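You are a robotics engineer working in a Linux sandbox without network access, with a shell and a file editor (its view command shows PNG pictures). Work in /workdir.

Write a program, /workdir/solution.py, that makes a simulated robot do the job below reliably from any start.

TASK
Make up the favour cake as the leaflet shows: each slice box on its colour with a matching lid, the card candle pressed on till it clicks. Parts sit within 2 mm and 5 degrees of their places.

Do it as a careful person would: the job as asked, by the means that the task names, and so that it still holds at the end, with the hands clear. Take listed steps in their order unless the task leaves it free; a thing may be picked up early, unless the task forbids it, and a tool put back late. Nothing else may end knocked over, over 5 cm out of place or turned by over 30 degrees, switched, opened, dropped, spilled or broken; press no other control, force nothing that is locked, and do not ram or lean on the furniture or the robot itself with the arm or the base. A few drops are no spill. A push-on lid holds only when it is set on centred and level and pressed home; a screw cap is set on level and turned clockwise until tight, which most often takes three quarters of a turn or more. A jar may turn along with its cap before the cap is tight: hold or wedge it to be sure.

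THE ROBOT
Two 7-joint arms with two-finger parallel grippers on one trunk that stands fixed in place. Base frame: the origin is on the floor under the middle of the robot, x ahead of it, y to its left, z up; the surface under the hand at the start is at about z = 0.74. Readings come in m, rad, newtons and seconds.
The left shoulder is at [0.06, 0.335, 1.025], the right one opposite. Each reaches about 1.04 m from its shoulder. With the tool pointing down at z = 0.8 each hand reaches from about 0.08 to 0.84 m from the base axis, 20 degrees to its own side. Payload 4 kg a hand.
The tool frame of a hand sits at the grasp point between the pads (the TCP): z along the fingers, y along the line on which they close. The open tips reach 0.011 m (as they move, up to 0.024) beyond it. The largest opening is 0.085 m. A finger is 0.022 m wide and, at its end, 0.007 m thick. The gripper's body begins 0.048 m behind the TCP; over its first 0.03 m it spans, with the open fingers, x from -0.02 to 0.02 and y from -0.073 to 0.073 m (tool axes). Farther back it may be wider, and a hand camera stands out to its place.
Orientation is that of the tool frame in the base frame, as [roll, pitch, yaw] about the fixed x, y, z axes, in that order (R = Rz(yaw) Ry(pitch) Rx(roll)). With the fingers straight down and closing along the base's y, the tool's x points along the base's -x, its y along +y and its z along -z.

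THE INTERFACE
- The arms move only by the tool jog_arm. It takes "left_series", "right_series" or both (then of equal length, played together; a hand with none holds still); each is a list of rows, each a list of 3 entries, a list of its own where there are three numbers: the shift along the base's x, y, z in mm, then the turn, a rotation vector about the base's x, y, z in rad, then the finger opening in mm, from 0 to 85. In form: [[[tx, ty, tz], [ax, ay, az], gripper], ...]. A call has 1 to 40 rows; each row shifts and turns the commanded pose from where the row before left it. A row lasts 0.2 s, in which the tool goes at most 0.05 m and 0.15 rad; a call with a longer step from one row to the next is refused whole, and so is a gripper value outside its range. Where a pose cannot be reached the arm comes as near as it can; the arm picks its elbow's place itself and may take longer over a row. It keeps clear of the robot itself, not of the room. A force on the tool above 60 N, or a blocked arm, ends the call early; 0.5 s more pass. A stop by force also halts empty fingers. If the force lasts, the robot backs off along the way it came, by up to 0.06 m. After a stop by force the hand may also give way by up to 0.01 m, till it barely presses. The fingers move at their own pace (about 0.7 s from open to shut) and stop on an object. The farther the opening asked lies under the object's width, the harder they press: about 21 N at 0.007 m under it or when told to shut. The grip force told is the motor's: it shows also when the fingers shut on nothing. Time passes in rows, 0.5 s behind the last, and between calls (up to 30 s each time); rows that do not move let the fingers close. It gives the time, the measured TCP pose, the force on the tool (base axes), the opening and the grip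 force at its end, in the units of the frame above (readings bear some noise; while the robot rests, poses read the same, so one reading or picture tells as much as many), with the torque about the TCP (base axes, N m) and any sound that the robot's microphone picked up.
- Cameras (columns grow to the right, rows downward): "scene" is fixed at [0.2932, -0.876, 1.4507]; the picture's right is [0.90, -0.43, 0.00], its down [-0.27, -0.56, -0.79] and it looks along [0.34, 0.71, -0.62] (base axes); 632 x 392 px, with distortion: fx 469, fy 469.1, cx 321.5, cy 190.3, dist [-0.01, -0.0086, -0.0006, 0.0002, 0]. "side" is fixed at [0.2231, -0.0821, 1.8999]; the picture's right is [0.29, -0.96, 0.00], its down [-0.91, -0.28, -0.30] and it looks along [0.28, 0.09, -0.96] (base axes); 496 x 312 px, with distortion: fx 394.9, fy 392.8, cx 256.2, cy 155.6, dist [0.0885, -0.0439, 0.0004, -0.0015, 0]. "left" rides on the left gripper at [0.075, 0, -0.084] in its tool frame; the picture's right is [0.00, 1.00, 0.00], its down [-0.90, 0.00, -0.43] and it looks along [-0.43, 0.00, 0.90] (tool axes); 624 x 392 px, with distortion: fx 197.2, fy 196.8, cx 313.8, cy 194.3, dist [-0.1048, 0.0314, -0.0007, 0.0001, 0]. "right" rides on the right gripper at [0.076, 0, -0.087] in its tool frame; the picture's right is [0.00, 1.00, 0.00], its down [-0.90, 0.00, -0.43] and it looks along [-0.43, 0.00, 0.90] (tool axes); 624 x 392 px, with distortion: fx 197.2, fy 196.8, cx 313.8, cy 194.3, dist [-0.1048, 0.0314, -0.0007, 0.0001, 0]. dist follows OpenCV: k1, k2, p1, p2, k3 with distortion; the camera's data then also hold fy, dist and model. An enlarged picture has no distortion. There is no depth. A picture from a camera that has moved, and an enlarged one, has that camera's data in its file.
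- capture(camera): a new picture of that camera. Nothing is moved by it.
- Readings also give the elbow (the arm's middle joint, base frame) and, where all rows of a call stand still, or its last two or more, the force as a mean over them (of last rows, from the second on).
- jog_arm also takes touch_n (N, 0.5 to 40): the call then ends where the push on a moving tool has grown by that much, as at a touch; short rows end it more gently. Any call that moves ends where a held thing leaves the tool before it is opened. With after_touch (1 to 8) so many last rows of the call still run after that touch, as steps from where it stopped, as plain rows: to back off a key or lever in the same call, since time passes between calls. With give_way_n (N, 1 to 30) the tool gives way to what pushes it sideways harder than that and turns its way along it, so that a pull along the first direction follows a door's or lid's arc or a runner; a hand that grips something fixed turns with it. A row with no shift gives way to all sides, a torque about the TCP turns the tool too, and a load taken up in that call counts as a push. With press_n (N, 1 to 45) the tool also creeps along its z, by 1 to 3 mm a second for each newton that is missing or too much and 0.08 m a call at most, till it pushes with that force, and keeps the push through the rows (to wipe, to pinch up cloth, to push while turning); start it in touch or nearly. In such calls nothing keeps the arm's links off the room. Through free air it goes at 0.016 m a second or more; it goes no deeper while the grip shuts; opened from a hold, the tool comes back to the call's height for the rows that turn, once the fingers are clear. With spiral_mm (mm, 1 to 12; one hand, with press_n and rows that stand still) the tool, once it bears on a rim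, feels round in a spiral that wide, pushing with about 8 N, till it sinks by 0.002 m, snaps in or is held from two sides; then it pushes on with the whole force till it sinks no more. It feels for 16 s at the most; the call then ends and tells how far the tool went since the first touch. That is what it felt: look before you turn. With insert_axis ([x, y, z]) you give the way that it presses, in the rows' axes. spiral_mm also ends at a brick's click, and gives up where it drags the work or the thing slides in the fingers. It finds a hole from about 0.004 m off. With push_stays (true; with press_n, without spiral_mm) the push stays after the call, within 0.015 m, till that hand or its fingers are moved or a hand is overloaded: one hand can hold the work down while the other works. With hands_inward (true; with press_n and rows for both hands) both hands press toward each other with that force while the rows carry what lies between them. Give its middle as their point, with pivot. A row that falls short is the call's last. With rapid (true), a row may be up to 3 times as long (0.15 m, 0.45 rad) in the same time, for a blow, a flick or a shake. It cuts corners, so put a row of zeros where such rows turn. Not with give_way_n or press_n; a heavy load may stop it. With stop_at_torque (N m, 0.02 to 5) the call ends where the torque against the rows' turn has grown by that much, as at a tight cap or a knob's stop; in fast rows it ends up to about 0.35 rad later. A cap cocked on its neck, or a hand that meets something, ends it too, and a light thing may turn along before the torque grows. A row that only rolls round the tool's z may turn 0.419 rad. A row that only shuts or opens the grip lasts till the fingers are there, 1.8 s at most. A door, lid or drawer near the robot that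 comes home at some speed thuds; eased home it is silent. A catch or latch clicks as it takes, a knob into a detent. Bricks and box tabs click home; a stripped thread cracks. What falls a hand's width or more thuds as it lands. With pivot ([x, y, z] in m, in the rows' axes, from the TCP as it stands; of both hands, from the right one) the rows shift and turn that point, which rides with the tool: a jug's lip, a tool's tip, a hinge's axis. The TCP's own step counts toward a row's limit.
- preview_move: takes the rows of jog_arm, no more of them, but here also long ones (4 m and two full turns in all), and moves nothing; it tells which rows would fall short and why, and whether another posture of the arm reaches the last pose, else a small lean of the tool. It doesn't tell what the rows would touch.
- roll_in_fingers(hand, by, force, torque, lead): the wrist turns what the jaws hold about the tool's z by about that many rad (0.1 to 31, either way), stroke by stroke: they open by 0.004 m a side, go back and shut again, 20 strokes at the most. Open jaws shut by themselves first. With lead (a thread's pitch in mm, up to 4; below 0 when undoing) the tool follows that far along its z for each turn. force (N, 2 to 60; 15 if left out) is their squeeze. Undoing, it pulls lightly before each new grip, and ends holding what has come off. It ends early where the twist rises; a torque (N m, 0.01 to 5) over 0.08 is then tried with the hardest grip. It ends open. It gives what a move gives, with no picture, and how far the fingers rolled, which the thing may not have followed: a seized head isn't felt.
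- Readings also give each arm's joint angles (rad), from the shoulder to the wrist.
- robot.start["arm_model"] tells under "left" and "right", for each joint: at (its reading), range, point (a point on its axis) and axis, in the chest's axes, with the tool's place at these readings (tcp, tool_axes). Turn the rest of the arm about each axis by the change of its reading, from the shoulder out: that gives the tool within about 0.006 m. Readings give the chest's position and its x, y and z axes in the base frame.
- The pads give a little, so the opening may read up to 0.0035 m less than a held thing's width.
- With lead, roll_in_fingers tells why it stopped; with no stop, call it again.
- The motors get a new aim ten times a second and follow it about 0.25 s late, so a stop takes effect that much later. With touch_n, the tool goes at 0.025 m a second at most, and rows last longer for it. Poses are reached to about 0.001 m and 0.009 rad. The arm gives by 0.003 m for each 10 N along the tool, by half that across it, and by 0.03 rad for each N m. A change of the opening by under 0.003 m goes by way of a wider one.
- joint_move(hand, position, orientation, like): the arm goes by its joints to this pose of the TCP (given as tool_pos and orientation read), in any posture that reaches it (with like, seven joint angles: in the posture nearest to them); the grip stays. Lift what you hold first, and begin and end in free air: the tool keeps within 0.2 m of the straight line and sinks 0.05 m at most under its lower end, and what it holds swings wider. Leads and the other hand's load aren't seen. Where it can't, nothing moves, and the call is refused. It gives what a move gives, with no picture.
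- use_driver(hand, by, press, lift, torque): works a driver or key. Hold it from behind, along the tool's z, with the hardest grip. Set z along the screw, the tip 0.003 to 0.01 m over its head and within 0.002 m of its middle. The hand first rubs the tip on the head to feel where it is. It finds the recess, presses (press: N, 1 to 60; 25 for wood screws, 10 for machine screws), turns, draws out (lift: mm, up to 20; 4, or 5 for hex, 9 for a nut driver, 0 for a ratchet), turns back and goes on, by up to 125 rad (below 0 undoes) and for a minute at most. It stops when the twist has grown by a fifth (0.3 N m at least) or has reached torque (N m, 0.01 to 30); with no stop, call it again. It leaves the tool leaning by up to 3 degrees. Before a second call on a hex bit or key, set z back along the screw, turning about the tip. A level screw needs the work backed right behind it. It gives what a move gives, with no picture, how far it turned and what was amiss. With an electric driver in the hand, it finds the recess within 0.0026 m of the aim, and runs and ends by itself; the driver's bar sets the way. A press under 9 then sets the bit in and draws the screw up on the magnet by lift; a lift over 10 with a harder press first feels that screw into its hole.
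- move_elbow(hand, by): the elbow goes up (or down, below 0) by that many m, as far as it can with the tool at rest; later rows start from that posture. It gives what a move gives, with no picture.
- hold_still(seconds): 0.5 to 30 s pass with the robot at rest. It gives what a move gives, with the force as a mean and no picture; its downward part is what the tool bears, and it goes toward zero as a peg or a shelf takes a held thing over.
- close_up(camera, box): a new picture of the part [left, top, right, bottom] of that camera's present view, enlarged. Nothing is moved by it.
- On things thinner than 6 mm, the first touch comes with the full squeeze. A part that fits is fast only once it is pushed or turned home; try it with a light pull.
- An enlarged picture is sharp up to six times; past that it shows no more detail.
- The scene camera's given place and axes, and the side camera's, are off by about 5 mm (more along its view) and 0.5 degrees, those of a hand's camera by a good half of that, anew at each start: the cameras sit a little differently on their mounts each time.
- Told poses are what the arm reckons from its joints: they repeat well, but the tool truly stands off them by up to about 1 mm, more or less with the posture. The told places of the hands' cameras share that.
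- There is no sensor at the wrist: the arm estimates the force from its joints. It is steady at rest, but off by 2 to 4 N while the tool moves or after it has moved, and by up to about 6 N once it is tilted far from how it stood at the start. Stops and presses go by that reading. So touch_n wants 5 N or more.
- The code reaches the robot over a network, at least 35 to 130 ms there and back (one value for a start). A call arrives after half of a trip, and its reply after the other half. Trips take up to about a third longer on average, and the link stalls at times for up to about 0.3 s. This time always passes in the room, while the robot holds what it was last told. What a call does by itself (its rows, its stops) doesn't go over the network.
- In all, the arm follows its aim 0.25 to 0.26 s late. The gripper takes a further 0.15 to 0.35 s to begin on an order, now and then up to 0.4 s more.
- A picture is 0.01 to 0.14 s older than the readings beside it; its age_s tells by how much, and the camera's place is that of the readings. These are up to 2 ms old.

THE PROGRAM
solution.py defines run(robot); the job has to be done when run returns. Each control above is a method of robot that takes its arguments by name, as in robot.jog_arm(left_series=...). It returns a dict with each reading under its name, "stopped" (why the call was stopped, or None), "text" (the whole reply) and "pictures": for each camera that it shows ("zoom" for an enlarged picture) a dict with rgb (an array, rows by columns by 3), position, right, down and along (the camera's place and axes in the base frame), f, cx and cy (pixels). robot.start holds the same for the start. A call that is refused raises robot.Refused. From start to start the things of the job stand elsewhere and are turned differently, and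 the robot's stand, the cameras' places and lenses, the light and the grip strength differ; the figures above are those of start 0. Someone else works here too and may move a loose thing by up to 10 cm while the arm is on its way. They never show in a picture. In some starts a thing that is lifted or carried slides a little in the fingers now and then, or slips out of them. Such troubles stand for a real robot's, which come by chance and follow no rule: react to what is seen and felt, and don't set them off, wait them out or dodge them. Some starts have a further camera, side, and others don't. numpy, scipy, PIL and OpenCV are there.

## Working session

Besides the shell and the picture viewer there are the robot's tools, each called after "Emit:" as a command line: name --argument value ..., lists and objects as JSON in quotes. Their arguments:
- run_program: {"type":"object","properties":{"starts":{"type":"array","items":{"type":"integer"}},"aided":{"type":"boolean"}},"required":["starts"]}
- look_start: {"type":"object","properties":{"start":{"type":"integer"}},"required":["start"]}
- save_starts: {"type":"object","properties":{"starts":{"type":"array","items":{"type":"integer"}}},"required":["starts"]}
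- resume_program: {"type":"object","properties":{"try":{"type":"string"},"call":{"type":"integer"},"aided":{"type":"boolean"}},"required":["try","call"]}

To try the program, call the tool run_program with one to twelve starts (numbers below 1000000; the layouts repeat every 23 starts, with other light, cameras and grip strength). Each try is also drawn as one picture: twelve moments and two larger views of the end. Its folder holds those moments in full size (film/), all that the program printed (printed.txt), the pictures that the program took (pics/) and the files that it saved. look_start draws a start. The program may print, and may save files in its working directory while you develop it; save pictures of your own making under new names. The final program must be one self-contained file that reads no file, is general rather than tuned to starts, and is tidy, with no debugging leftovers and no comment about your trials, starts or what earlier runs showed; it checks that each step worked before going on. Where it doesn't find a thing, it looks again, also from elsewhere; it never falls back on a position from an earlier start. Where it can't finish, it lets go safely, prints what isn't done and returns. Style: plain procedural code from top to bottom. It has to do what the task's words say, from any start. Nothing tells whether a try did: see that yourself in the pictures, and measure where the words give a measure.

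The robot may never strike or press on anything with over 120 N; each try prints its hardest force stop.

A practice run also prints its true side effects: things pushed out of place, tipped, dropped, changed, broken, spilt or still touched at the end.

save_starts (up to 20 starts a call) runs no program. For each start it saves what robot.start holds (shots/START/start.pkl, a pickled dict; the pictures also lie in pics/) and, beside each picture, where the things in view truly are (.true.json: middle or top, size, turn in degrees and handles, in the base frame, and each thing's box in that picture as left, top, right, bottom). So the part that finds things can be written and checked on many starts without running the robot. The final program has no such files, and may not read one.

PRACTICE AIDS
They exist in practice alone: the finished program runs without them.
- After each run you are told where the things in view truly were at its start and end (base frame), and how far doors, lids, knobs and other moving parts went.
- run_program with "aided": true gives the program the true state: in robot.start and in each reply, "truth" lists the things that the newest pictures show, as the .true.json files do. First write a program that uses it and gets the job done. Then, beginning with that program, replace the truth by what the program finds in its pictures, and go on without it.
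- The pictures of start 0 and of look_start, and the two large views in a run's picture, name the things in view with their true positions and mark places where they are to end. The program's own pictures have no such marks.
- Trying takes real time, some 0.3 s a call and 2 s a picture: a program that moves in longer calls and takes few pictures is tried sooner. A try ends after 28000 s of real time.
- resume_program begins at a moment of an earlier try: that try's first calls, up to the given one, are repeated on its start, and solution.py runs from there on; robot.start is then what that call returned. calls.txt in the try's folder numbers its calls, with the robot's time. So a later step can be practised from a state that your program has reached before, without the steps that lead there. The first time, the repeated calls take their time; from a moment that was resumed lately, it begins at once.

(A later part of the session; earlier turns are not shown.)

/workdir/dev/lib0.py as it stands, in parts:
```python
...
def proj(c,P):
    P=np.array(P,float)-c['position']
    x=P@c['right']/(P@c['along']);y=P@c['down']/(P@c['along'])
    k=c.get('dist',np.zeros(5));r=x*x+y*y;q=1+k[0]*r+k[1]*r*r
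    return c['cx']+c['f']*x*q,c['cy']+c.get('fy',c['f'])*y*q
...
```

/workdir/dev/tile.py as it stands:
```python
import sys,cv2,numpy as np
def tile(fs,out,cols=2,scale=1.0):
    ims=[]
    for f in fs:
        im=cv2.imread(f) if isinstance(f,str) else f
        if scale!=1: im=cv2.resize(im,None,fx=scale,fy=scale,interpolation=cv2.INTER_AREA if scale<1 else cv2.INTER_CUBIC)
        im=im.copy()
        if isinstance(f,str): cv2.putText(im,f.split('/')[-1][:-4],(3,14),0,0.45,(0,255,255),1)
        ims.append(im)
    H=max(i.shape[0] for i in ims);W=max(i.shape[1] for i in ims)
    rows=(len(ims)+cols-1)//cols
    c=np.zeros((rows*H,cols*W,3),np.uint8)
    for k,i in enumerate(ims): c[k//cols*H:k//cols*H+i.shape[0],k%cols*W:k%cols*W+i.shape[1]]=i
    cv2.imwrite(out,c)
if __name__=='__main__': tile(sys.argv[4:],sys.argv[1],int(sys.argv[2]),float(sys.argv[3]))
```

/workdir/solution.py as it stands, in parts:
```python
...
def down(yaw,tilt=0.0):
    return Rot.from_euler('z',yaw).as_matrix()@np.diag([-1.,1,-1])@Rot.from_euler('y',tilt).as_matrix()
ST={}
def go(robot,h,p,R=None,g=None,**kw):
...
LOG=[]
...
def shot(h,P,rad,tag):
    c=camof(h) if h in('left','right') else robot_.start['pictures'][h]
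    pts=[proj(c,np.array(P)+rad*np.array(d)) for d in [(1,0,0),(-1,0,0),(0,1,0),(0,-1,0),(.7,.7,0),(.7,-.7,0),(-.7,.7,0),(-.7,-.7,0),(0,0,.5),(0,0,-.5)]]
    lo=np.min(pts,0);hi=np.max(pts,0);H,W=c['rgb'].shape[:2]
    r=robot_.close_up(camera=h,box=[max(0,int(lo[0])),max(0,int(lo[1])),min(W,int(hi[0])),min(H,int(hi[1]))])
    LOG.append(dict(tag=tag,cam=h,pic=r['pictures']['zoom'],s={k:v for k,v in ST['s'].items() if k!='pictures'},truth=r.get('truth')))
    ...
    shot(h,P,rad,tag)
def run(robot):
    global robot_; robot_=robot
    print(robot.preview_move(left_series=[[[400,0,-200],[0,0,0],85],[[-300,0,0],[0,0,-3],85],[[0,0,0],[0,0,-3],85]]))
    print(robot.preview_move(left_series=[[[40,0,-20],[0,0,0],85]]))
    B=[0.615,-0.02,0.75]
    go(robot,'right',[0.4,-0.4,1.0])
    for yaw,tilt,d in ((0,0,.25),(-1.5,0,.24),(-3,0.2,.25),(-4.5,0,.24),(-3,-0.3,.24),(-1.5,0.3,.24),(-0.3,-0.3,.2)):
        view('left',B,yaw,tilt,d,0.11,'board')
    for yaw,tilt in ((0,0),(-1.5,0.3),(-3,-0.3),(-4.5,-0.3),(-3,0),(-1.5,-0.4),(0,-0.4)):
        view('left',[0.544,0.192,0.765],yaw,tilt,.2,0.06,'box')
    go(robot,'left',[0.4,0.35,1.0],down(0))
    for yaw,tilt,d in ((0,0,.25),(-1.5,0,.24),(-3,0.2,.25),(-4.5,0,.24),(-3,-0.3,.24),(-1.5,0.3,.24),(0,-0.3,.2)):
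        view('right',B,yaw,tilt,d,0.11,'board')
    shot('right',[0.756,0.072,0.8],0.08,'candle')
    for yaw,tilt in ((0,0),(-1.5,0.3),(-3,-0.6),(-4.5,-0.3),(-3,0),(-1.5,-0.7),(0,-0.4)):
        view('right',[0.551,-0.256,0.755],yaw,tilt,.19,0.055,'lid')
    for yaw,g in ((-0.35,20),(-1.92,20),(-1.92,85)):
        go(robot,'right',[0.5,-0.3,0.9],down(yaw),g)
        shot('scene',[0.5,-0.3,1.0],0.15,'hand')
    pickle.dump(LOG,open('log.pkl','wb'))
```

View /workdir/out/a.png

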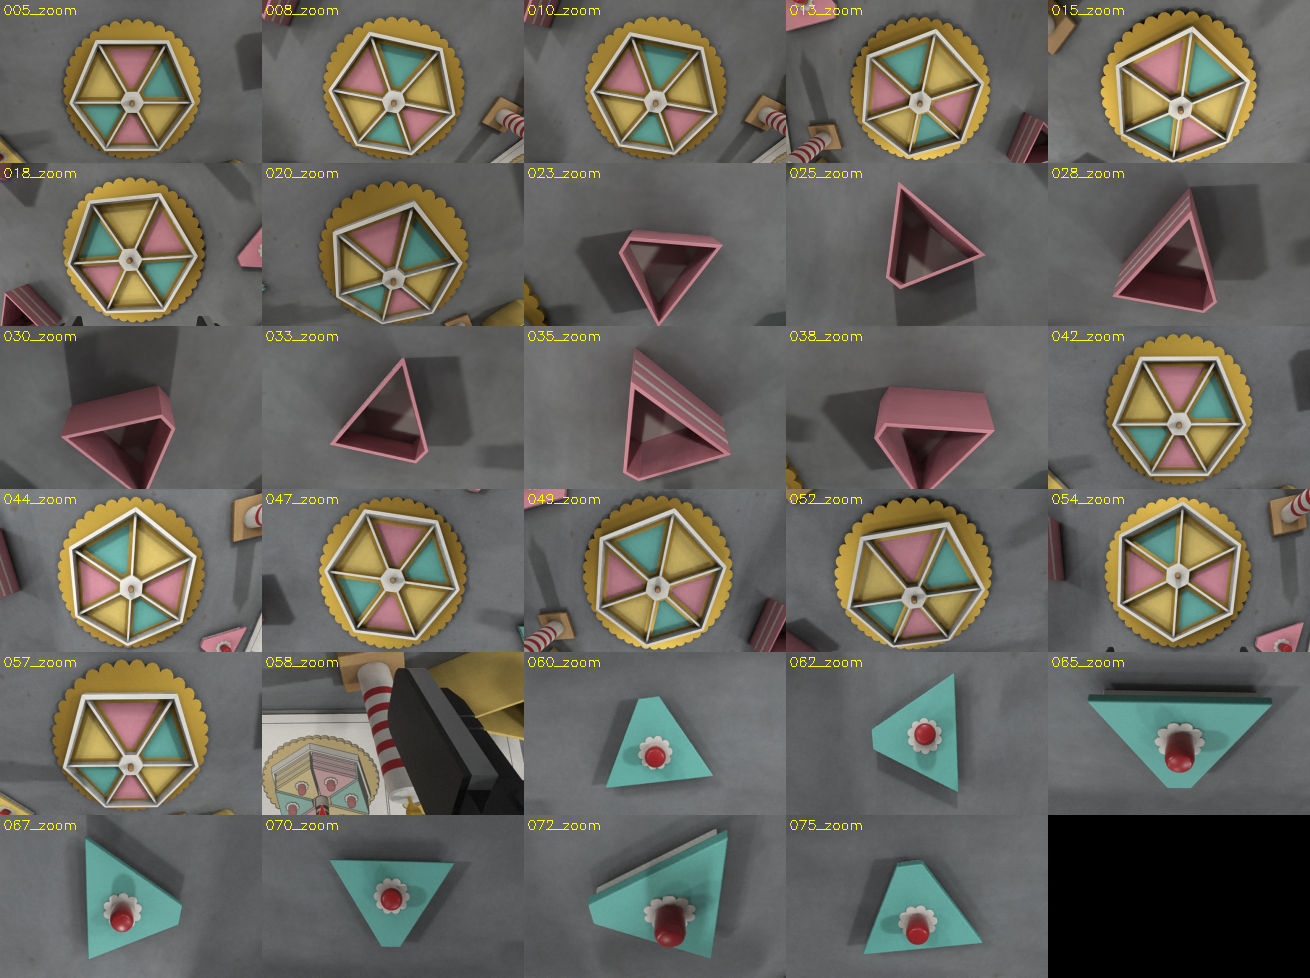

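View /workdir/out/b.png

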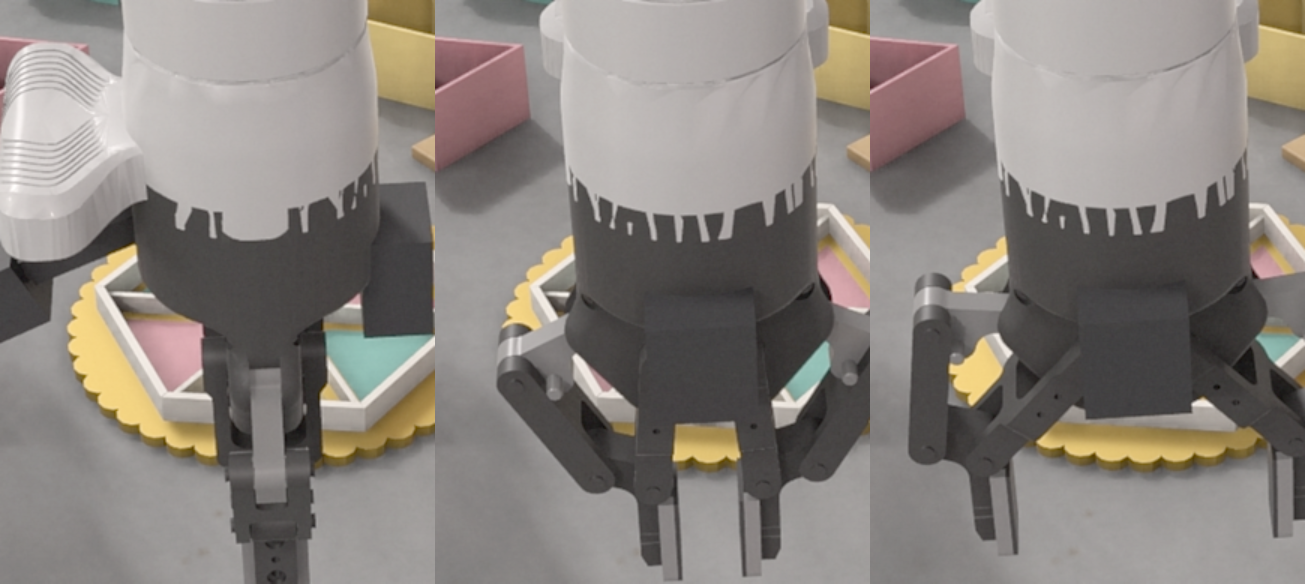

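```bash
cd /workdir; cat > dev/geo.py <<'E'
import sys; sys.path.insert(0,'dev')
from lib0 import *
from tile import tile
from scipy.optimize import least_squares
from scipy.ndimage import map_coordinates, gaussian_filter
L=pickle.load(open('runs/005_start0/log.pkl','rb'))
def cam(l,e):
    c=l['pic'];A=np.array([c['right'],c['down'],c['along']]).T
    u,_,vt=np.linalg.svd(A);A=u@vt
    return c['position']+A@e[:3]/1000, A@Rot.from_rotvec(e[3:]/1000).as_matrix()
def pr(l,e,P):
    p,A=cam(l,e);q=(P-p)@A;c=l['pic']
    return q[:,:2]/q[:,2:]*c['f']+[c['cx'],c['cy']]
def trap(a,b,s):
    t=np.tan(np.pi/6);k=s/np.cos(np.pi/6)
    return np.array([[a,-(a*t-k)],[b,-(b*t-k)],[b,b*t-k],[a,a*t-k]])
def poly(P,z,tag): return [(np.r_[P[i],z],np.r_[P[(i+1)%len(P)],z],tag) for i in range(len(P))]
def rot(a): return np.array([[np.cos(a),-np.sin(a)],[np.sin(a),np.cos(a)]])
def ngon(ap,n=6): return np.array([rot((k+.5)*2*np.pi/n)@[ap/np.cos(np.pi/n),0] for k in range(n)])
def board(q):
    E=poly(ngon(q['Ao']),q['Hw'],'w')+poly(ngon(q['Ai'])[::-1],q['Hw'],'w')+poly(ngon(q['Ah']),q['Hh'],'w')
    for k in range(6):
        R=rot((k+.5)*np.pi/3)
        r=poly(np.array([[22,-q['t']],[80,-q['t']],[80,q['t']],[22,q['t']]])@R.T,q['Hr'],'w');E+=[r[0],r[2]]
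        if k%3!=1: E+=poly(trap(q['pa'],q['pb'],q['ps'])@rot(k*np.pi/3).T,q['Hf'],'p')
    return E
def box(q):
    return poly(trap(16,q['b'],q['s'])-[45,0],q['H'],'v')+poly(trap(16+q['w'],q['b']-q['w'],q['s']+q['w'])[::-1]-[45,0],q['H'],'v')
def lid(q):
    return poly(trap(16,q['lb'],q['ls'])-[45,0],q['lH'],'v')
M=dict(board=board,box=box,lid=lid)
q=dict(Ao=79,Ai=75.5,Hw=22,Ah=14,Hh=16,t=1.3,Hr=16,pa=19,pb=71,ps=5,Hf=6,b=74,s=2.3,H=45,w=2.5,lb=74,ls=2.3,lH=10,
 boardx=615,boardy=-20,boarda=0,boxx=544,boxy=192,boxa=55,lidx=551,lidy=-256,lida=7)
for h in('left','right'):
    for i in range(6): q[h+str(i)]=0
def pts(q,tag):
    E=M[tag](q);T=np.linspace(.15,.85,10)[None,:,None]
    A=np.array([e[0] for e in E]);B=np.array([e[1] for e in E])
    P=(A[:,None]*(1-T)+B[:,None]*T).reshape(-1,3);D=np.repeat(B-A,10,0)
    R=Rot.from_euler('z',q[tag+'a'],degrees=True).as_matrix()
    return (P@R.T+[q[tag+'x'],q[tag+'y'],740])/1000,D@R.T/1e5,np.repeat([e[2] for e in E],10)
def ex(q,h): return np.array([q[h+str(i)] for i in range(6)],float)
V=[l for l in L if l['tag'] in M]
for l in V:
    im=gaussian_filter(l['pic']['rgb'].astype(float),(.7,.7,0))
    l['ch']=dict(w=im.min(2),v=im.max(2),p=255*im[...,2]/im.sum(2))
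def run(q,fixed=()):
  names=[n for n in q if n not in fixed]
  for rng in (14,10,7,4,3,2,2):
    obs=[]
    for l in V:
        P,D,tg=pts(q,l['tag']);e=ex(q,l['cam']);u=pr(l,e,P);d=pr(l,e,P+D)-u;d/=np.linalg.norm(d,axis=1)[:,None]
        n=np.c_[d[:,1],-d[:,0]]
        s=np.arange(-rng-.5,rng+.51,.1);G=u[:,None]+s[None,:,None]*n[:,None]
        pf=np.zeros(G.shape[:2])
        for t in set(tg): pf[tg==t]=map_coordinates(l['ch'][t],[G[tg==t][...,1],G[tg==t][...,0]],order=3,mode='nearest')
        g=pf[:,10:]-pf[:,:-10];k=g.argmax(1);ok=(g.max(1)>5)&(k>0)&(k<g.shape[1]-1)
        obs.append((u+s[k+5][:,None]*n,n,ok))
    def f(x,sep=False):
        qq=dict(q,**dict(zip(names,x)));PP={t:pts(qq,t)[0] for t in M}
        r=[(((pr(l,ex(qq,l['cam']),PP[l['tag']])-o)*n).sum(1))[ok] for l,(o,n,ok) in zip(V,obs)]
        return r if sep else np.concatenate(r)
    r=least_squares(f,[q[n] for n in names],loss='cauchy',f_scale=max(.4,rng/6),max_nfev=15)
    q=dict(q,**dict(zip(names,r.x)))
  print({k:round(float(v),2) for k,v in q.items()});print([round(float(np.median(abs(x))),2) for x in f(r.x,True)])
  return q
if __name__=='__main__':
  q=run(q)
  pickle.dump(q,open('out/q.pkl','wb'))
  ims=[]
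  for i in (6,12,23,26):
    l=V[i];im=cv2.resize(l['pic']['rgb'][...,::-1],None,fx=2,fy=2,interpolation=cv2.INTER_CUBIC)
    for u in pr(l,ex(q,l['cam']),pts(q,l['tag'])[0]): cv2.circle(im,tuple((u*2+.5).round().astype(int)),1,(255,0,0),-1)
    ims.append(im[:,230:1050])
  tile(ims,'out/a.png',2,0.85)
E
python3 dev/geo.py
```

```text
{'Ao': 82.37, 'Ai': 78.18, 'Hw': 20.06, 'Ah': 16.0, 'Hh': 15.82, 't': 1.56, 'Hr': 15.68, 'pa': 21.11, 'pb': 73.19, 'ps': 6.58, 'Hf': 5.83, 'b': 76.82, 's': 1.98, 'H': 46.84, 'w': 2.46, 'lb': 76.86, 'ls': 1.85, 'lH': 12.03, 'boardx': 614.35, 'boardy': -19.82, 'boarda': -0.08, 'boxx': 543.61, 'boxy': 192.39, 'boxa': 55.04, 'lidx': 548.96, 'lidy': -256.02, 'lida': 6.66, 'left0': 7.63, 'left1': 3.3, 'left2': -20.53, 'left3': 8.77, 'left4': -34.36, 'left5': -3.13, 'right0': 2.33, 'right1': 2.03, 'right2': -5.75, 'right3': 1.13, 'right4': -4.77, 'right5': 5.07}
[1.29, 0.4, 0.43, 1.21, 0.73, 0.59, 0.8, 0.28, 0.2, 0.9, 0.49, 1.33, 0.41, 0.54, 0.2, 0.11, 0.21, 0.28, 0.22, 0.39, 0.5, 0.66, 0.2, 0.25, 0.56, 0.5, 0.71, 0.37]
```

View /workdir/out/a.png

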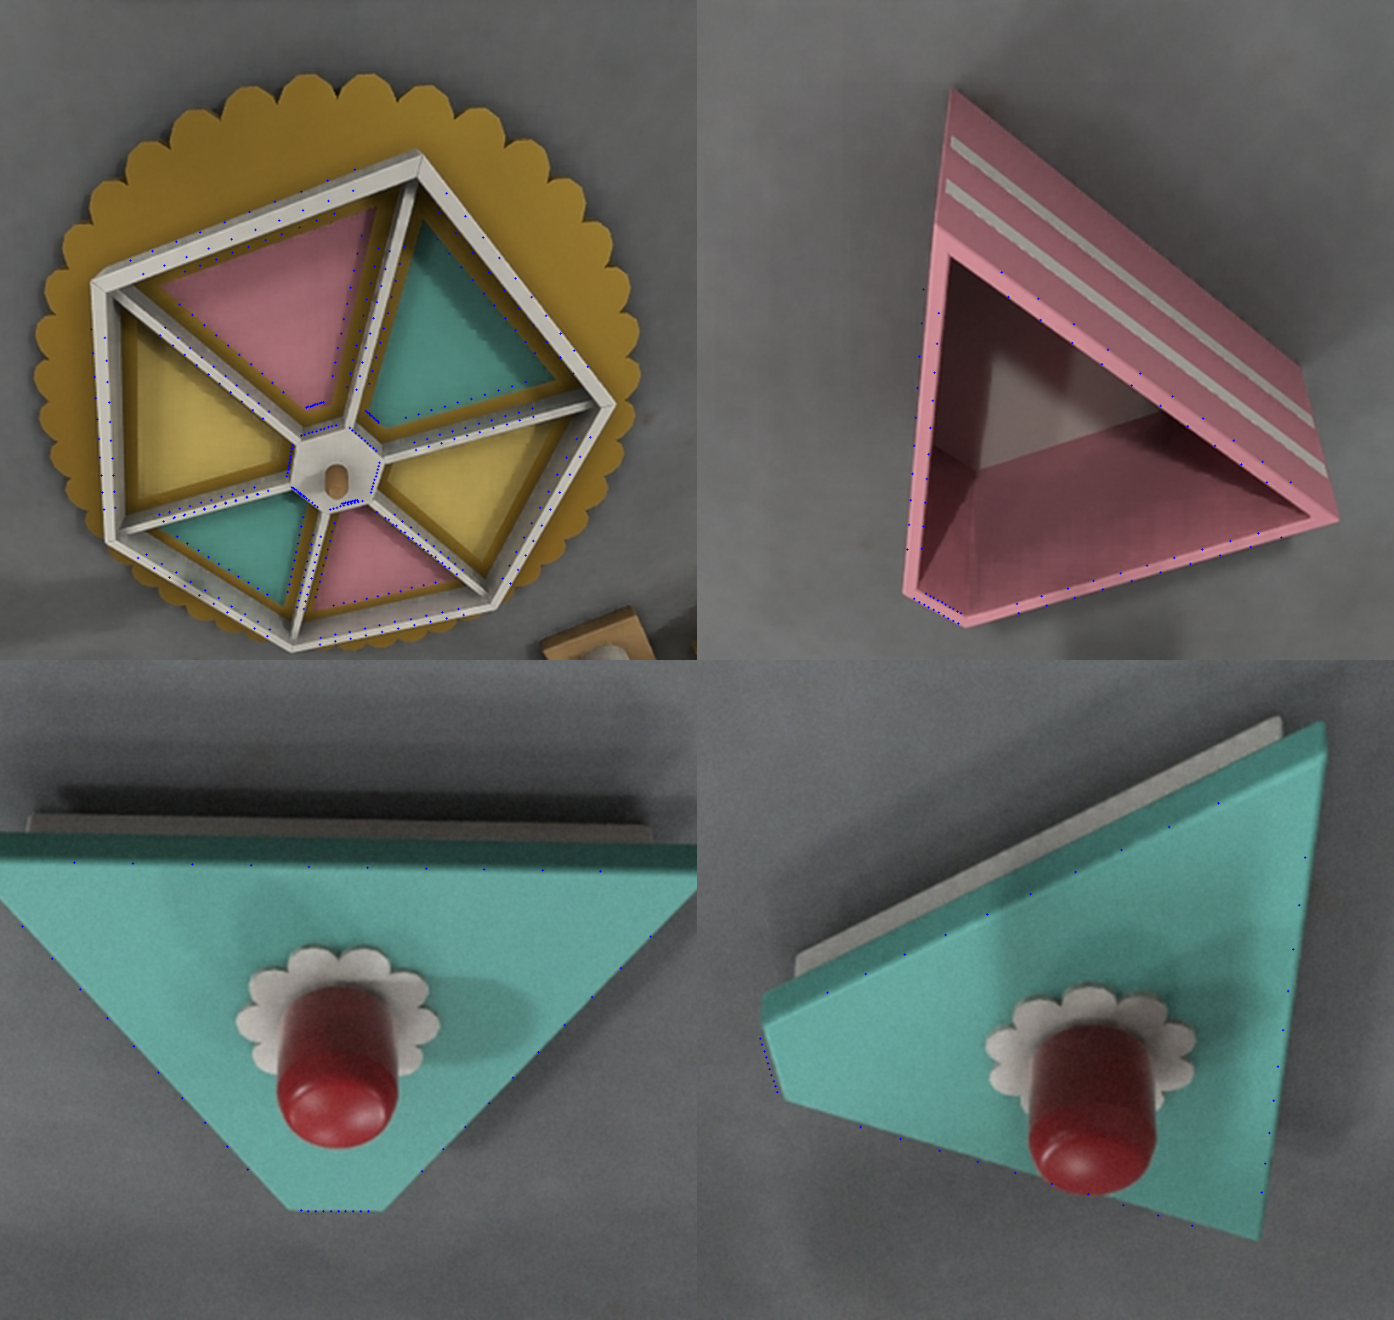

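```bash
cd /workdir; cat > dev/geo2.py <<'E'
from geo import *
q0=dict(q);q=pickle.load(open('out/q.pkl','rb'))
q.update(Ao=82.5,Ai=78.5,Hw=20,Hh=16,Hr=16,Hf=6,H=45,b=74,lb=74,s=2.2,ls=2.2,lH=12,boardx=615,boardy=-20,boxx=544,boxy=192,lidx=551,lidy=-256)
def search(l,e,q,rng):
    P,D,tg=pts(q,l['tag']);u=pr(l,e,P);d=pr(l,e,P+D)-u;d/=np.linalg.norm(d,axis=1)[:,None]
    n=np.c_[d[:,1],-d[:,0]]
    s=np.arange(-rng-.5,rng+.51,.1);G=u[:,None]+s[None,:,None]*n[:,None]
    pf=np.zeros(G.shape[:2])
    for t in set(tg): pf[tg==t]=map_coordinates(l['ch'][t],[G[tg==t][...,1],G[tg==t][...,0]],order=3,mode='nearest')
    g=pf[:,10:]-pf[:,:-10];k=g.argmax(1);ok=(g.max(1)>4)&(k>0)&(k<g.shape[1]-1)
    return u+s[k+5][:,None]*n,n,ok
Es=[]
for l in V:
    best=None
    for dx in (-4,0,4):
      for dy in (-4,0,4):
        e=np.array([dx,dy,0,0,0,0.]);P=pts(q,l['tag'])[0]
        for rng in (10,6,3):
            o,n,ok=search(l,e,q,rng)
            e=least_squares(lambda e:np.r_[((pr(l,e,P)-o)*n).sum(1)[ok],e[3:]/5],e,loss='cauchy',f_scale=rng/5,max_nfev=8).x
        sc=(ok&(abs(((pr(l,e,P)-o)*n).sum(1))<1)).mean()
        if best is None or sc>best[0]: best=(sc,e)
    Es.append(best[1])
for tag,names in (('board','Ai Hw Ah Hh t Hr pa pb ps'),('box','s w'),('lid','ls')):
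    names=names.split();I=[i for i,l in enumerate(V) if l['tag']==tag]
    for rng in (3,2,2,1.5):
        O=[search(V[i],Es[i],q,rng) for i in I]
        def f(x):
            P=pts(dict(q,**dict(zip(names,x))),tag)[0];E=x[len(names):].reshape(-1,6)
            return np.concatenate([np.r_[((pr(V[i],e,P)-o)*n).sum(1)[ok],e[3:]/50] for i,e,(o,n,ok) in zip(I,E,O)])
        r=least_squares(f,np.r_[[q[n] for n in names],np.ravel([Es[i] for i in I])],loss='cauchy',f_scale=.3,max_nfev=20)
        q.update(zip(names,r.x))
        for i,e in zip(I,r.x[len(names):].reshape(-1,6)): Es[i]=e
    print(tag,{n:round(q[n],2) for n in names},np.median(abs(r.fun)))
    for i in I:
        l=V[i];C=np.array([q[tag+'x'],q[tag+'y'],dict(board=752,box=785,lid=752)[tag]])/1000
        p,A=cam(l,Es[i]);p0,A0=cam(l,np.zeros(6))
        print(l['cam'],(((C-p0)@A0-(C-p)@A)*1000).round(2),Es[i][3:].round(1),((C-p)@A*1000).round())
pickle.dump((q,Es),open('out/q2.pkl','wb'))
E
cd /workdir; PYTHONPATH=dev python3 dev/geo2.py | sed 's/np.float64//g'
```

```text
Traceback (most recent call last):
  File "/workdir/dev/geo2.py", line 1, in <module>
    from geo import *
  File "/workdir/dev/geo.py", line 2, in <module>
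    from lib0 import *
  File "/workdir/dev/lib0.py", line 1, in <module>
    import numpy as np, cv2, pickle
ModuleNotFoundError: No module named 'cv2'
```

```bash
cd /workdir; python3 dev/geo2.py | sed 's/np.float64//g'
```

```text
board {'Ai': (78.32), 'Hw': (20.0), 'Ah': (16.01), 'Hh': (15.68), 't': (1.56), 'Hr': (15.51), 'pa': (21.12), 'pb': (73.25), 'ps': (6.63)} 0.10065910155075566
left [ -0.95   1.02 -22.07] [-8.  -3.   2.9] [  0. -61. 263.]
left [ -1.66   1.49 -21.13] [-8.8 -4.2  2. ] [  1. -53. 260.]
left [ -1.74   1.59 -21.09] [-8.4 -4.5  2. ] [  1. -53. 260.]
left [  2.31   1.22 -21.3 ] [-8.3  1.3  4.4] [  0. -59. 253.]
left [  2.2    2.2  -20.31] [-10.7  -0.6   4.4] [  4. -57. 251.]
left [  0.91   3.45 -20.03] [-9.9 -4.1  2.9] [-15. -43. 254.]
left [ -1.09   0.08 -19.6 ] [-9.6 -3.2  1.6] [  2. -49. 212.]
right [ 1.12  2.24 -5.79] [-1.3 -3.2  5.7] [  2. -62. 250.]
right [ 2.04  1.98 -5.98] [-3.9 -5.   5.1] [ -1. -57. 238.]
right [ 1.87  1.21 -6.54] [-1.7 -4.3  6.9] [ -2. -60. 250.]
right [ 0.74  1.64 -6.14] [-4.2 -2.1  6.5] [ -0. -58. 240.]
right [ 1.4   1.25 -6.4 ] [-4.7 -3.5  4.5] [  2. -55. 239.]
right [ 2.47  1.99 -6.39] [ 0.9 -4.1  5.5] [ -2. -58. 240.]
right [ 1.75  1.81 -3.3 ] [-4.1 -3.4  6.4] [ -2. -48. 199.]
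box {'s': (2.21), 'w': (2.35)} 0.09557088222520803
left [ -1.04  -1.45 -10.53] [-10.9  -8.1   5.7] [ -0. -38. 186.]
left [ 0.2   0.56 -9.6 ] [ 1.  -1.   7.3] [ -1. -47. 184.]
left [ 2.02 -0.76 -9.88] [-7.9 -4.4  5.7] [ -1. -33. 190.]
left [  1.53  -2.08 -11.93] [-3.4 -0.   8.8] [  0. -32. 192.]
left [ 2.26 -0.34 -7.79] [-14.7  -6.6   3.6] [ -2. -38. 184.]
left [-0.04 -0.58 -9.49] [-11.   -4.2   4. ] [ -2. -32. 191.]
left [ -0.62  -1.58 -10.49] [-9.5 -5.1  3.5] [  1. -33. 191.]
lid {'ls': (2.22)} 0.09646110100764767
right [ 1.47 -1.07  5.45] [-62.4   2.7   6.8] [ -1. -47. 184.]
right [ 2.11 -0.27  3.73] [-4.2 -3.3  5.7] [ -3. -46. 186.]
right [ 1.73 -0.73  2.71] [  2.6 -10.7  -1.5] [ -3. -46. 184.]
right [ 0.48 -0.7   3.09] [-2.7 -7.4  3.9] [ -1. -47. 186.]
right [ 1.69 -1.35  3.35] [-11.6  -2.1   6.3] [ -2. -46. 186.]
right [ 1.53 -0.3   3.72] [ 2.5 -0.7  7.9] [ -1. -48. 183.]
right [ 0.9  -0.26  4.39] [-6.6 -3.8  5.7] [ -0. -48. 185.]
```

```bash
cd /workdir; cat > dev/geo3.py <<'E'
from geo import *
q,Es=pickle.load(open('out/q2.pkl','rb'))
for n in 'Ao Ai Ah t pa pb ps'.split(): q[n]/=1.038
q.update(left0=0,left1=0,left2=-11,left3=-9,left4=-3,left5=3,right0=2,right1=1,right2=3.5,right3=-3,right4=-4,right5=6)
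q=run(q)
q=run(dict(q,b=74,lb=74,H=45),('b','lb','H'))
pickle.dump(q,open('out/q3.pkl','wb'))
ims=[]
def circ(c,r,z): return np.array([[c[0]+r*np.cos(a),c[1]+r*np.sin(a),z] for a in np.linspace(0,6.28,30)])
def dens(E): return np.concatenate([np.linspace(a,b,25) for a,b,_ in E])
for i in (20,12,23,26):
    l=V[i];tag=l['tag'];im=cv2.resize(l['pic']['rgb'][...,::-1],None,fx=2,fy=2,interpolation=cv2.INTER_CUBIC)
    for u in pr(l,ex(q,l['cam']),pts(q,l['tag'])[0]): cv2.circle(im,tuple((u*2+.5).round().astype(int)),1,(255,0,0),-1)
    if tag=='lid': X=np.vstack([circ((6,0),6,12),circ((6,0),6,25),circ((6,0),3,28),dens(poly(trap(16,74,2.2)-[45,0],8,0)),dens(poly(trap(19,71,5.2)-[45,0],0,0))])
    if tag=='box': X=dens(poly(trap(16,74,2.2)-[45,0],0,0))
    if tag=='board': X=np.vstack([circ((0,0),3.5,16),circ((0,0),2.5,28),circ((0,0),102,6)])
    R=Rot.from_euler('z',q[tag+'a'],degrees=True).as_matrix()
    for u in pr(l,ex(q,l['cam']),(X@R.T+[q[tag+'x'],q[tag+'y'],740])/1000): cv2.circle(im,tuple((u*2+.5).round().astype(int)),1,(0,255,255),-1)
    ims.append(im[:,230:1050])
tile(ims,'out/a.png',2,0.8)
E
python3 dev/geo3.py
```

```text
{'Ao': 82.3, 'Ai': 78.11, 'Hw': 20.07, 'Ah': 15.98, 'Hh': 15.82, 't': 1.56, 'Hr': 15.68, 'pa': 21.09, 'pb': 73.12, 'ps': 6.57, 'Hf': 5.85, 'b': 76.74, 's': 1.98, 'H': 46.81, 'w': 2.46, 'lb': 76.78, 'ls': 1.84, 'lH': 12.04, 'boardx': 614.35, 'boardy': -19.82, 'boarda': -0.14, 'boxx': 543.64, 'boxy': 192.42, 'boxa': 54.97, 'lidx': 549.01, 'lidy': -256.03, 'lida': 6.58, 'left0': 7.68, 'left1': 3.22, 'left2': -20.26, 'left3': 8.7, 'left4': -34.84, 'left5': -2.28, 'right0': 2.39, 'right1': 1.99, 'right2': -5.53, 'right3': 1.18, 'right4': -5.26, 'right5': 6.08}
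[1.29, 0.41, 0.43, 1.23, 0.72, 0.6, 0.8, 0.29, 0.19, 0.91, 0.5, 1.32, 0.44, 0.56, 0.21, 0.11, 0.21, 0.29, 0.21, 0.4, 0.49, 0.66, 0.19, 0.24, 0.45, 0.48, 0.68, 0.33]
{'Ao': 79.44, 'Ai': 75.4, 'Hw': 19.62, 'Ah': 15.4, 'Hh': 15.63, 't': 1.51, 'Hr': 15.58, 'pa': 20.29, 'pb': 70.53, 'ps': 6.32, 'Hf': 6.17, 'b': 74.0, 's': 2.15, 'H': 45.0, 'w': 2.39, 'lb': 74.0, 'ls': 2.12, 'lH': 12.35, 'boardx': 614.36, 'boardy': -19.87, 'boarda': -0.34, 'boxx': 544.46, 'boxy': 193.45, 'boxa': 54.38, 'lidx': 550.49, 'lidy': -255.97, 'lida': 6.29, 'left0': 7.94, 'left1': -0.71, 'left2': -11.16, 'left3': 1.36, 'left4': -37.92, 'left5': -4.28, 'right0': 2.39, 'right1': 0.29, 'right2': 3.14, 'right3': 2.73, 'right4': -6.28, 'right5': 9.5}
[1.16, 0.34, 0.42, 1.15, 1.29, 1.04, 0.72, 0.43, 0.74, 0.33, 1.02, 1.04, 0.42, 0.92, 0.3, 0.21, 0.19, 0.2, 0.21, 0.38, 0.29, 0.9, 0.19, 0.34, 0.71, 0.76, 0.45, 0.22]
```

View /workdir/out/a.png

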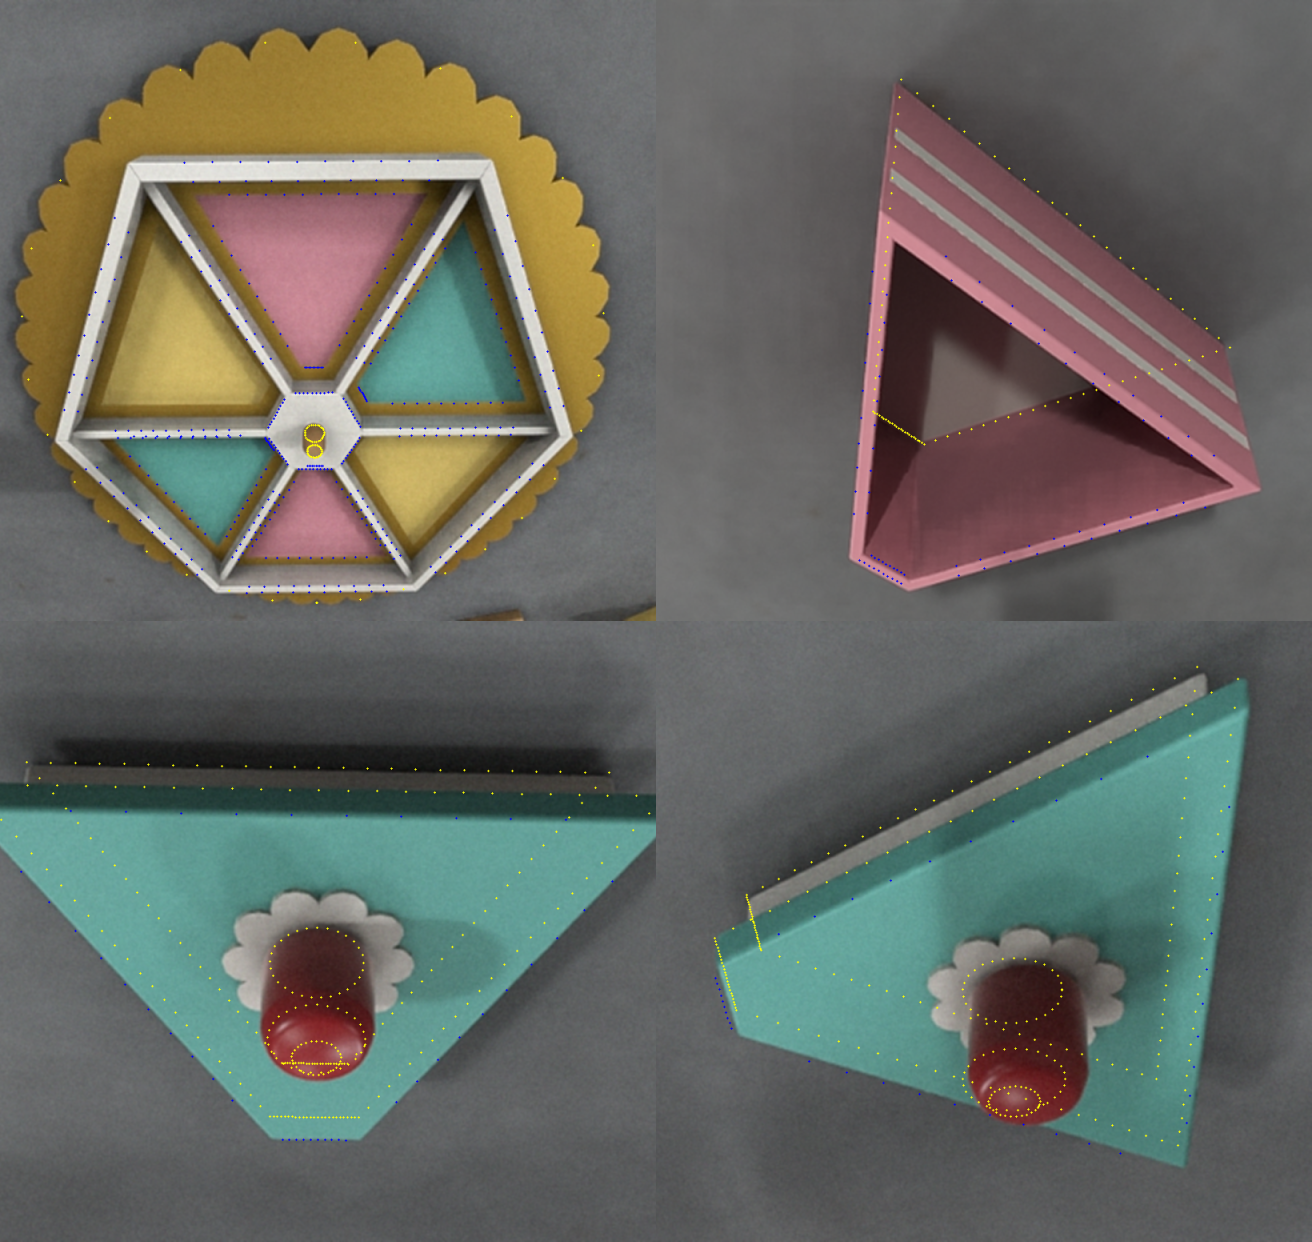

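```bash
cd /workdir
python3 - <<'E'
s=open('solution.py').read()
open('dev/lib1.py','w').write(s[:s.index('def run(robot)')])
E
cat dev/lib1.py > solution.py; cat >> solution.py <<'E'
def rep(h,tag,r):
    ST['s']=r
    print(tag,r['time_s'],r[h+'_tool_pos'],r[h+'_orientation'],r[h+'_contact_force'],r[h+'_width'],r[h+'_grip_force'],r['stopped'],[l for l in r['text'].split('\n') if not l.startswith(('left_','right_','chest','time','left joints','right joints'))])
    return r
def jog(h,tag,d,n=1,still=0,g=None,w=(0,0,0),**kw):
    if g is not None: ST[h]=g
    return rep(h,tag,robot_.jog_arm(**{h+'_series':[[[x/n for x in d],[x/n for x in w],ST[h]]]*n+[[[0,0,0],[0,0,0],ST[h]]]*still},**kw))
def run(robot):
    global robot_; robot_=robot
    D=np.radians
    go(robot,'right',[0.4,-0.4,1.0])
    h='left'
    p=np.array([0.5445,0.193,0])+0.0278*np.array([np.cos(D(55)),np.sin(D(55)),0])
    print(p)
    rep(h,'above',go(robot,h,p+[0,0,.84],down(D(145)),24))
    for i in range(3): jog(h,'still',[0,0,0])
    for d in ([.5,0,0],[.5,0,0],[-.5,0,0],[-.5,0,0],[0,.5,0],[0,-.5,0]): jog(h,str(d),d)
    shot(h,[0.544,0.192,0.765],0.06,'pre')
    jog(h,'down',[0,0,-51],4,touch_n=8)
    shot(h,[0.544,0.192,0.765],0.06,'around')
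    jog(h,'shut',[0,0,0],g=0)
    shot(h,[0.544,0.192,0.765],0.06,'shut')
    jog(h,'up',[0,0,35],3)
    shot(h,[0.544,0.192,0.8],0.06,'held')
    rep(h,'hover',go(robot,h,[0.615-0.0733,-0.02,.824],down(D(270))))
    jog(h,'still',[0,0,0])
    robot.capture(camera=h)
    shot(h,[0.59,-0.02,0.78],0.1,'hover')
    jog(h,'down',[0,0,-33],8,touch_n=6)
    jog(h,'still',[0,0,0],2)
    shot(h,[0.59,-0.02,0.77],0.1,'in')
    jog(h,'open',[0,0,0],g=16)
    jog(h,'up',[0,0,50],3)
    shot(h,[0.59,-0.02,0.77],0.1,'after')
    go(robot,'left',[0.4,0.4,1.0],down(D(180)))
    h='right'
    p=np.array([0.551,-0.256,0])+0.005*np.array([np.cos(D(7)),np.sin(D(7)),0])
    rep(h,'above',go(robot,h,p+[0,0,.82],down(D(-173)),34))
    jog(h,'down',[0,0,-42],4,touch_n=8)
    shot(h,p+[0,0,.755],0.06,'around')
    jog(h,'shut',[0,0,0],g=0)
    jog(h,'up',[0,0,62],3)
    shot(h,p+[0,0,.817],0.06,'held')
    rep(h,'hover',go(robot,h,[0.615-0.0505,-0.02,.84],down(D(0))))
    jog(h,'still',[0,0,0])
    robot.capture(camera=h)
    shot(h,[0.57,-0.02,0.8],0.07,'hover')
    jog(h,'down',[0,0,-24],8,touch_n=6)
    jog(h,'still',[0,0,0],2)
    shot(h,[0.57,-0.02,0.79],0.07,'in')
    jog(h,'open',[0,0,0],g=30)
    jog(h,'up',[0,0,100],3)
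    C=np.array([0.756,0.072,0])
    rep(h,'v',go(robot,h,[.6,0.0,.92],down(D(30),0.1),85))
    shot(h,C+[0,0,.8],0.08,'candle')
    rep(h,'v',go(robot,h,C+[0,0,.9],down(D(30),0.36),60))
    jog(h,'still',[0,0,0])
    robot.capture(camera=h)
    shot(h,C+[0,0,.81],0.07,'candle')
    shot('scene',C+[0,0,.8],0.09,'candle')
    jog(h,'down',[0,0,-68],8,touch_n=8)
    jog(h,'shut',[0,0,0],g=0)
    shot(h,C+[0,0,.81],0.07,'candle')
    for i in range(3): jog(h,'up',[0,0,5],2,still=2)
    jog(h,'up',[0,0,60],3)
    shot(h,C+[0,0,.885],0.07,'held')
    rep(h,'hover',go(robot,h,[0.615,-0.02,.907]))
    jog(h,'down',[0,0,-48],8,touch_n=6)
    robot.capture(camera=h)
    shot(h,[0.615,-0.02,0.8],0.08,'hover')
    jog(h,'down',[0,0,-22],8,touch_n=6)
    jog(h,'press',[0,0,0],10,press_n=20,spiral_mm=3,insert_axis=[0,0,-1])
    shot(h,[0.615,-0.02,0.8],0.08,'in')
    jog(h,'open',[0,0,0],g=50)
    jog(h,'up',[0,0,70],3)
    pickle.dump(LOG,open('log.pkl','wb'))
    print(' '*2500)
E
```

```text
(no output)
```

Emit:
run_program --starts '[0]' --aided true

```text
start 0: the program ran to its end; ended at 101 s after 68 calls; force stops 0; side effects: none; picture: runs/006_start0/film.png
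truly, at the start (base frame, m): cake board middle [0.615, -0.02, 0.754], turned -90.0 degrees; pink slice box middle [0.544, 0.192, 0.762], turned -35.0 degrees; pink slice lid middle [0.765, -0.107, 0.754], turned -96.0 degrees; yellow slice box middle [0.751, 0.163, 0.762], turned -110.0 degrees; yellow slice lid middle [0.668, -0.356, 0.754], turned 92.0 degrees; teal slice box middle [0.623, 0.343, 0.762], turned -102.0 degrees; teal slice lid middle [0.551, -0.256, 0.754], turned -83.0 degrees; pink slice box middle [0.42, 0.0, 0.762], turned -86.0 degrees; pink slice lid middle [0.355, -0.375, 0.754], turned 95.0 degrees; yellow slice box middle [0.4, 0.31, 0.762], turned -112.0 degrees; yellow slice lid middle [0.712, -0.253, 0.754], turned 30.0 degrees; teal slice box middle [0.75, 0.309, 0.762], turned -79.0 degrees; teal slice lid middle [0.82, -0.403, 0.754], turned 129.0 degrees; card candle middle [0.756, 0.072, 0.8], turned -73.0 degrees; peg block middle [0.756, 0.072, 0.75], turned -73.0 degrees
truly, at the end (base frame, m): cake board middle [0.608, -0.022, 0.754], turned -90.0 degrees; pink slice box middle [0.563, -0.022, 0.768], turned 90.0 degrees; pink slice lid middle [0.765, -0.107, 0.754], turned -96.0 degrees; yellow slice box middle [0.751, 0.163, 0.762], turned -110.0 degrees; yellow slice lid middle [0.668, -0.356, 0.754], turned 92.0 degrees; teal slice box middle [0.623, 0.343, 0.762], turned -102.0 degrees; teal slice lid middle [0.564, -0.022, 0.798], turned 90.0 degrees; pink slice box middle [0.42, 0.0, 0.762], turned -86.0 degrees; pink slice lid middle [0.355, -0.375, 0.754], turned 95.0 degrees; yellow slice box middle [0.4, 0.31, 0.762], turned -112.0 degrees; yellow slice lid middle [0.712, -0.253, 0.754], turned 30.0 degrees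; teal slice box middle [0.75, 0.309, 0.762], turned -79.0 degrees; teal slice lid middle [0.82, -0.403, 0.754], turned 129.0 degrees; card candle middle [0.756, 0.072, 0.8], turned -73.0 degrees; peg block middle [0.756, 0.072, 0.75], turned -73.0 degrees; leaflet middle [0.913, -0.011, 0.873], turned -90.0 degrees
```

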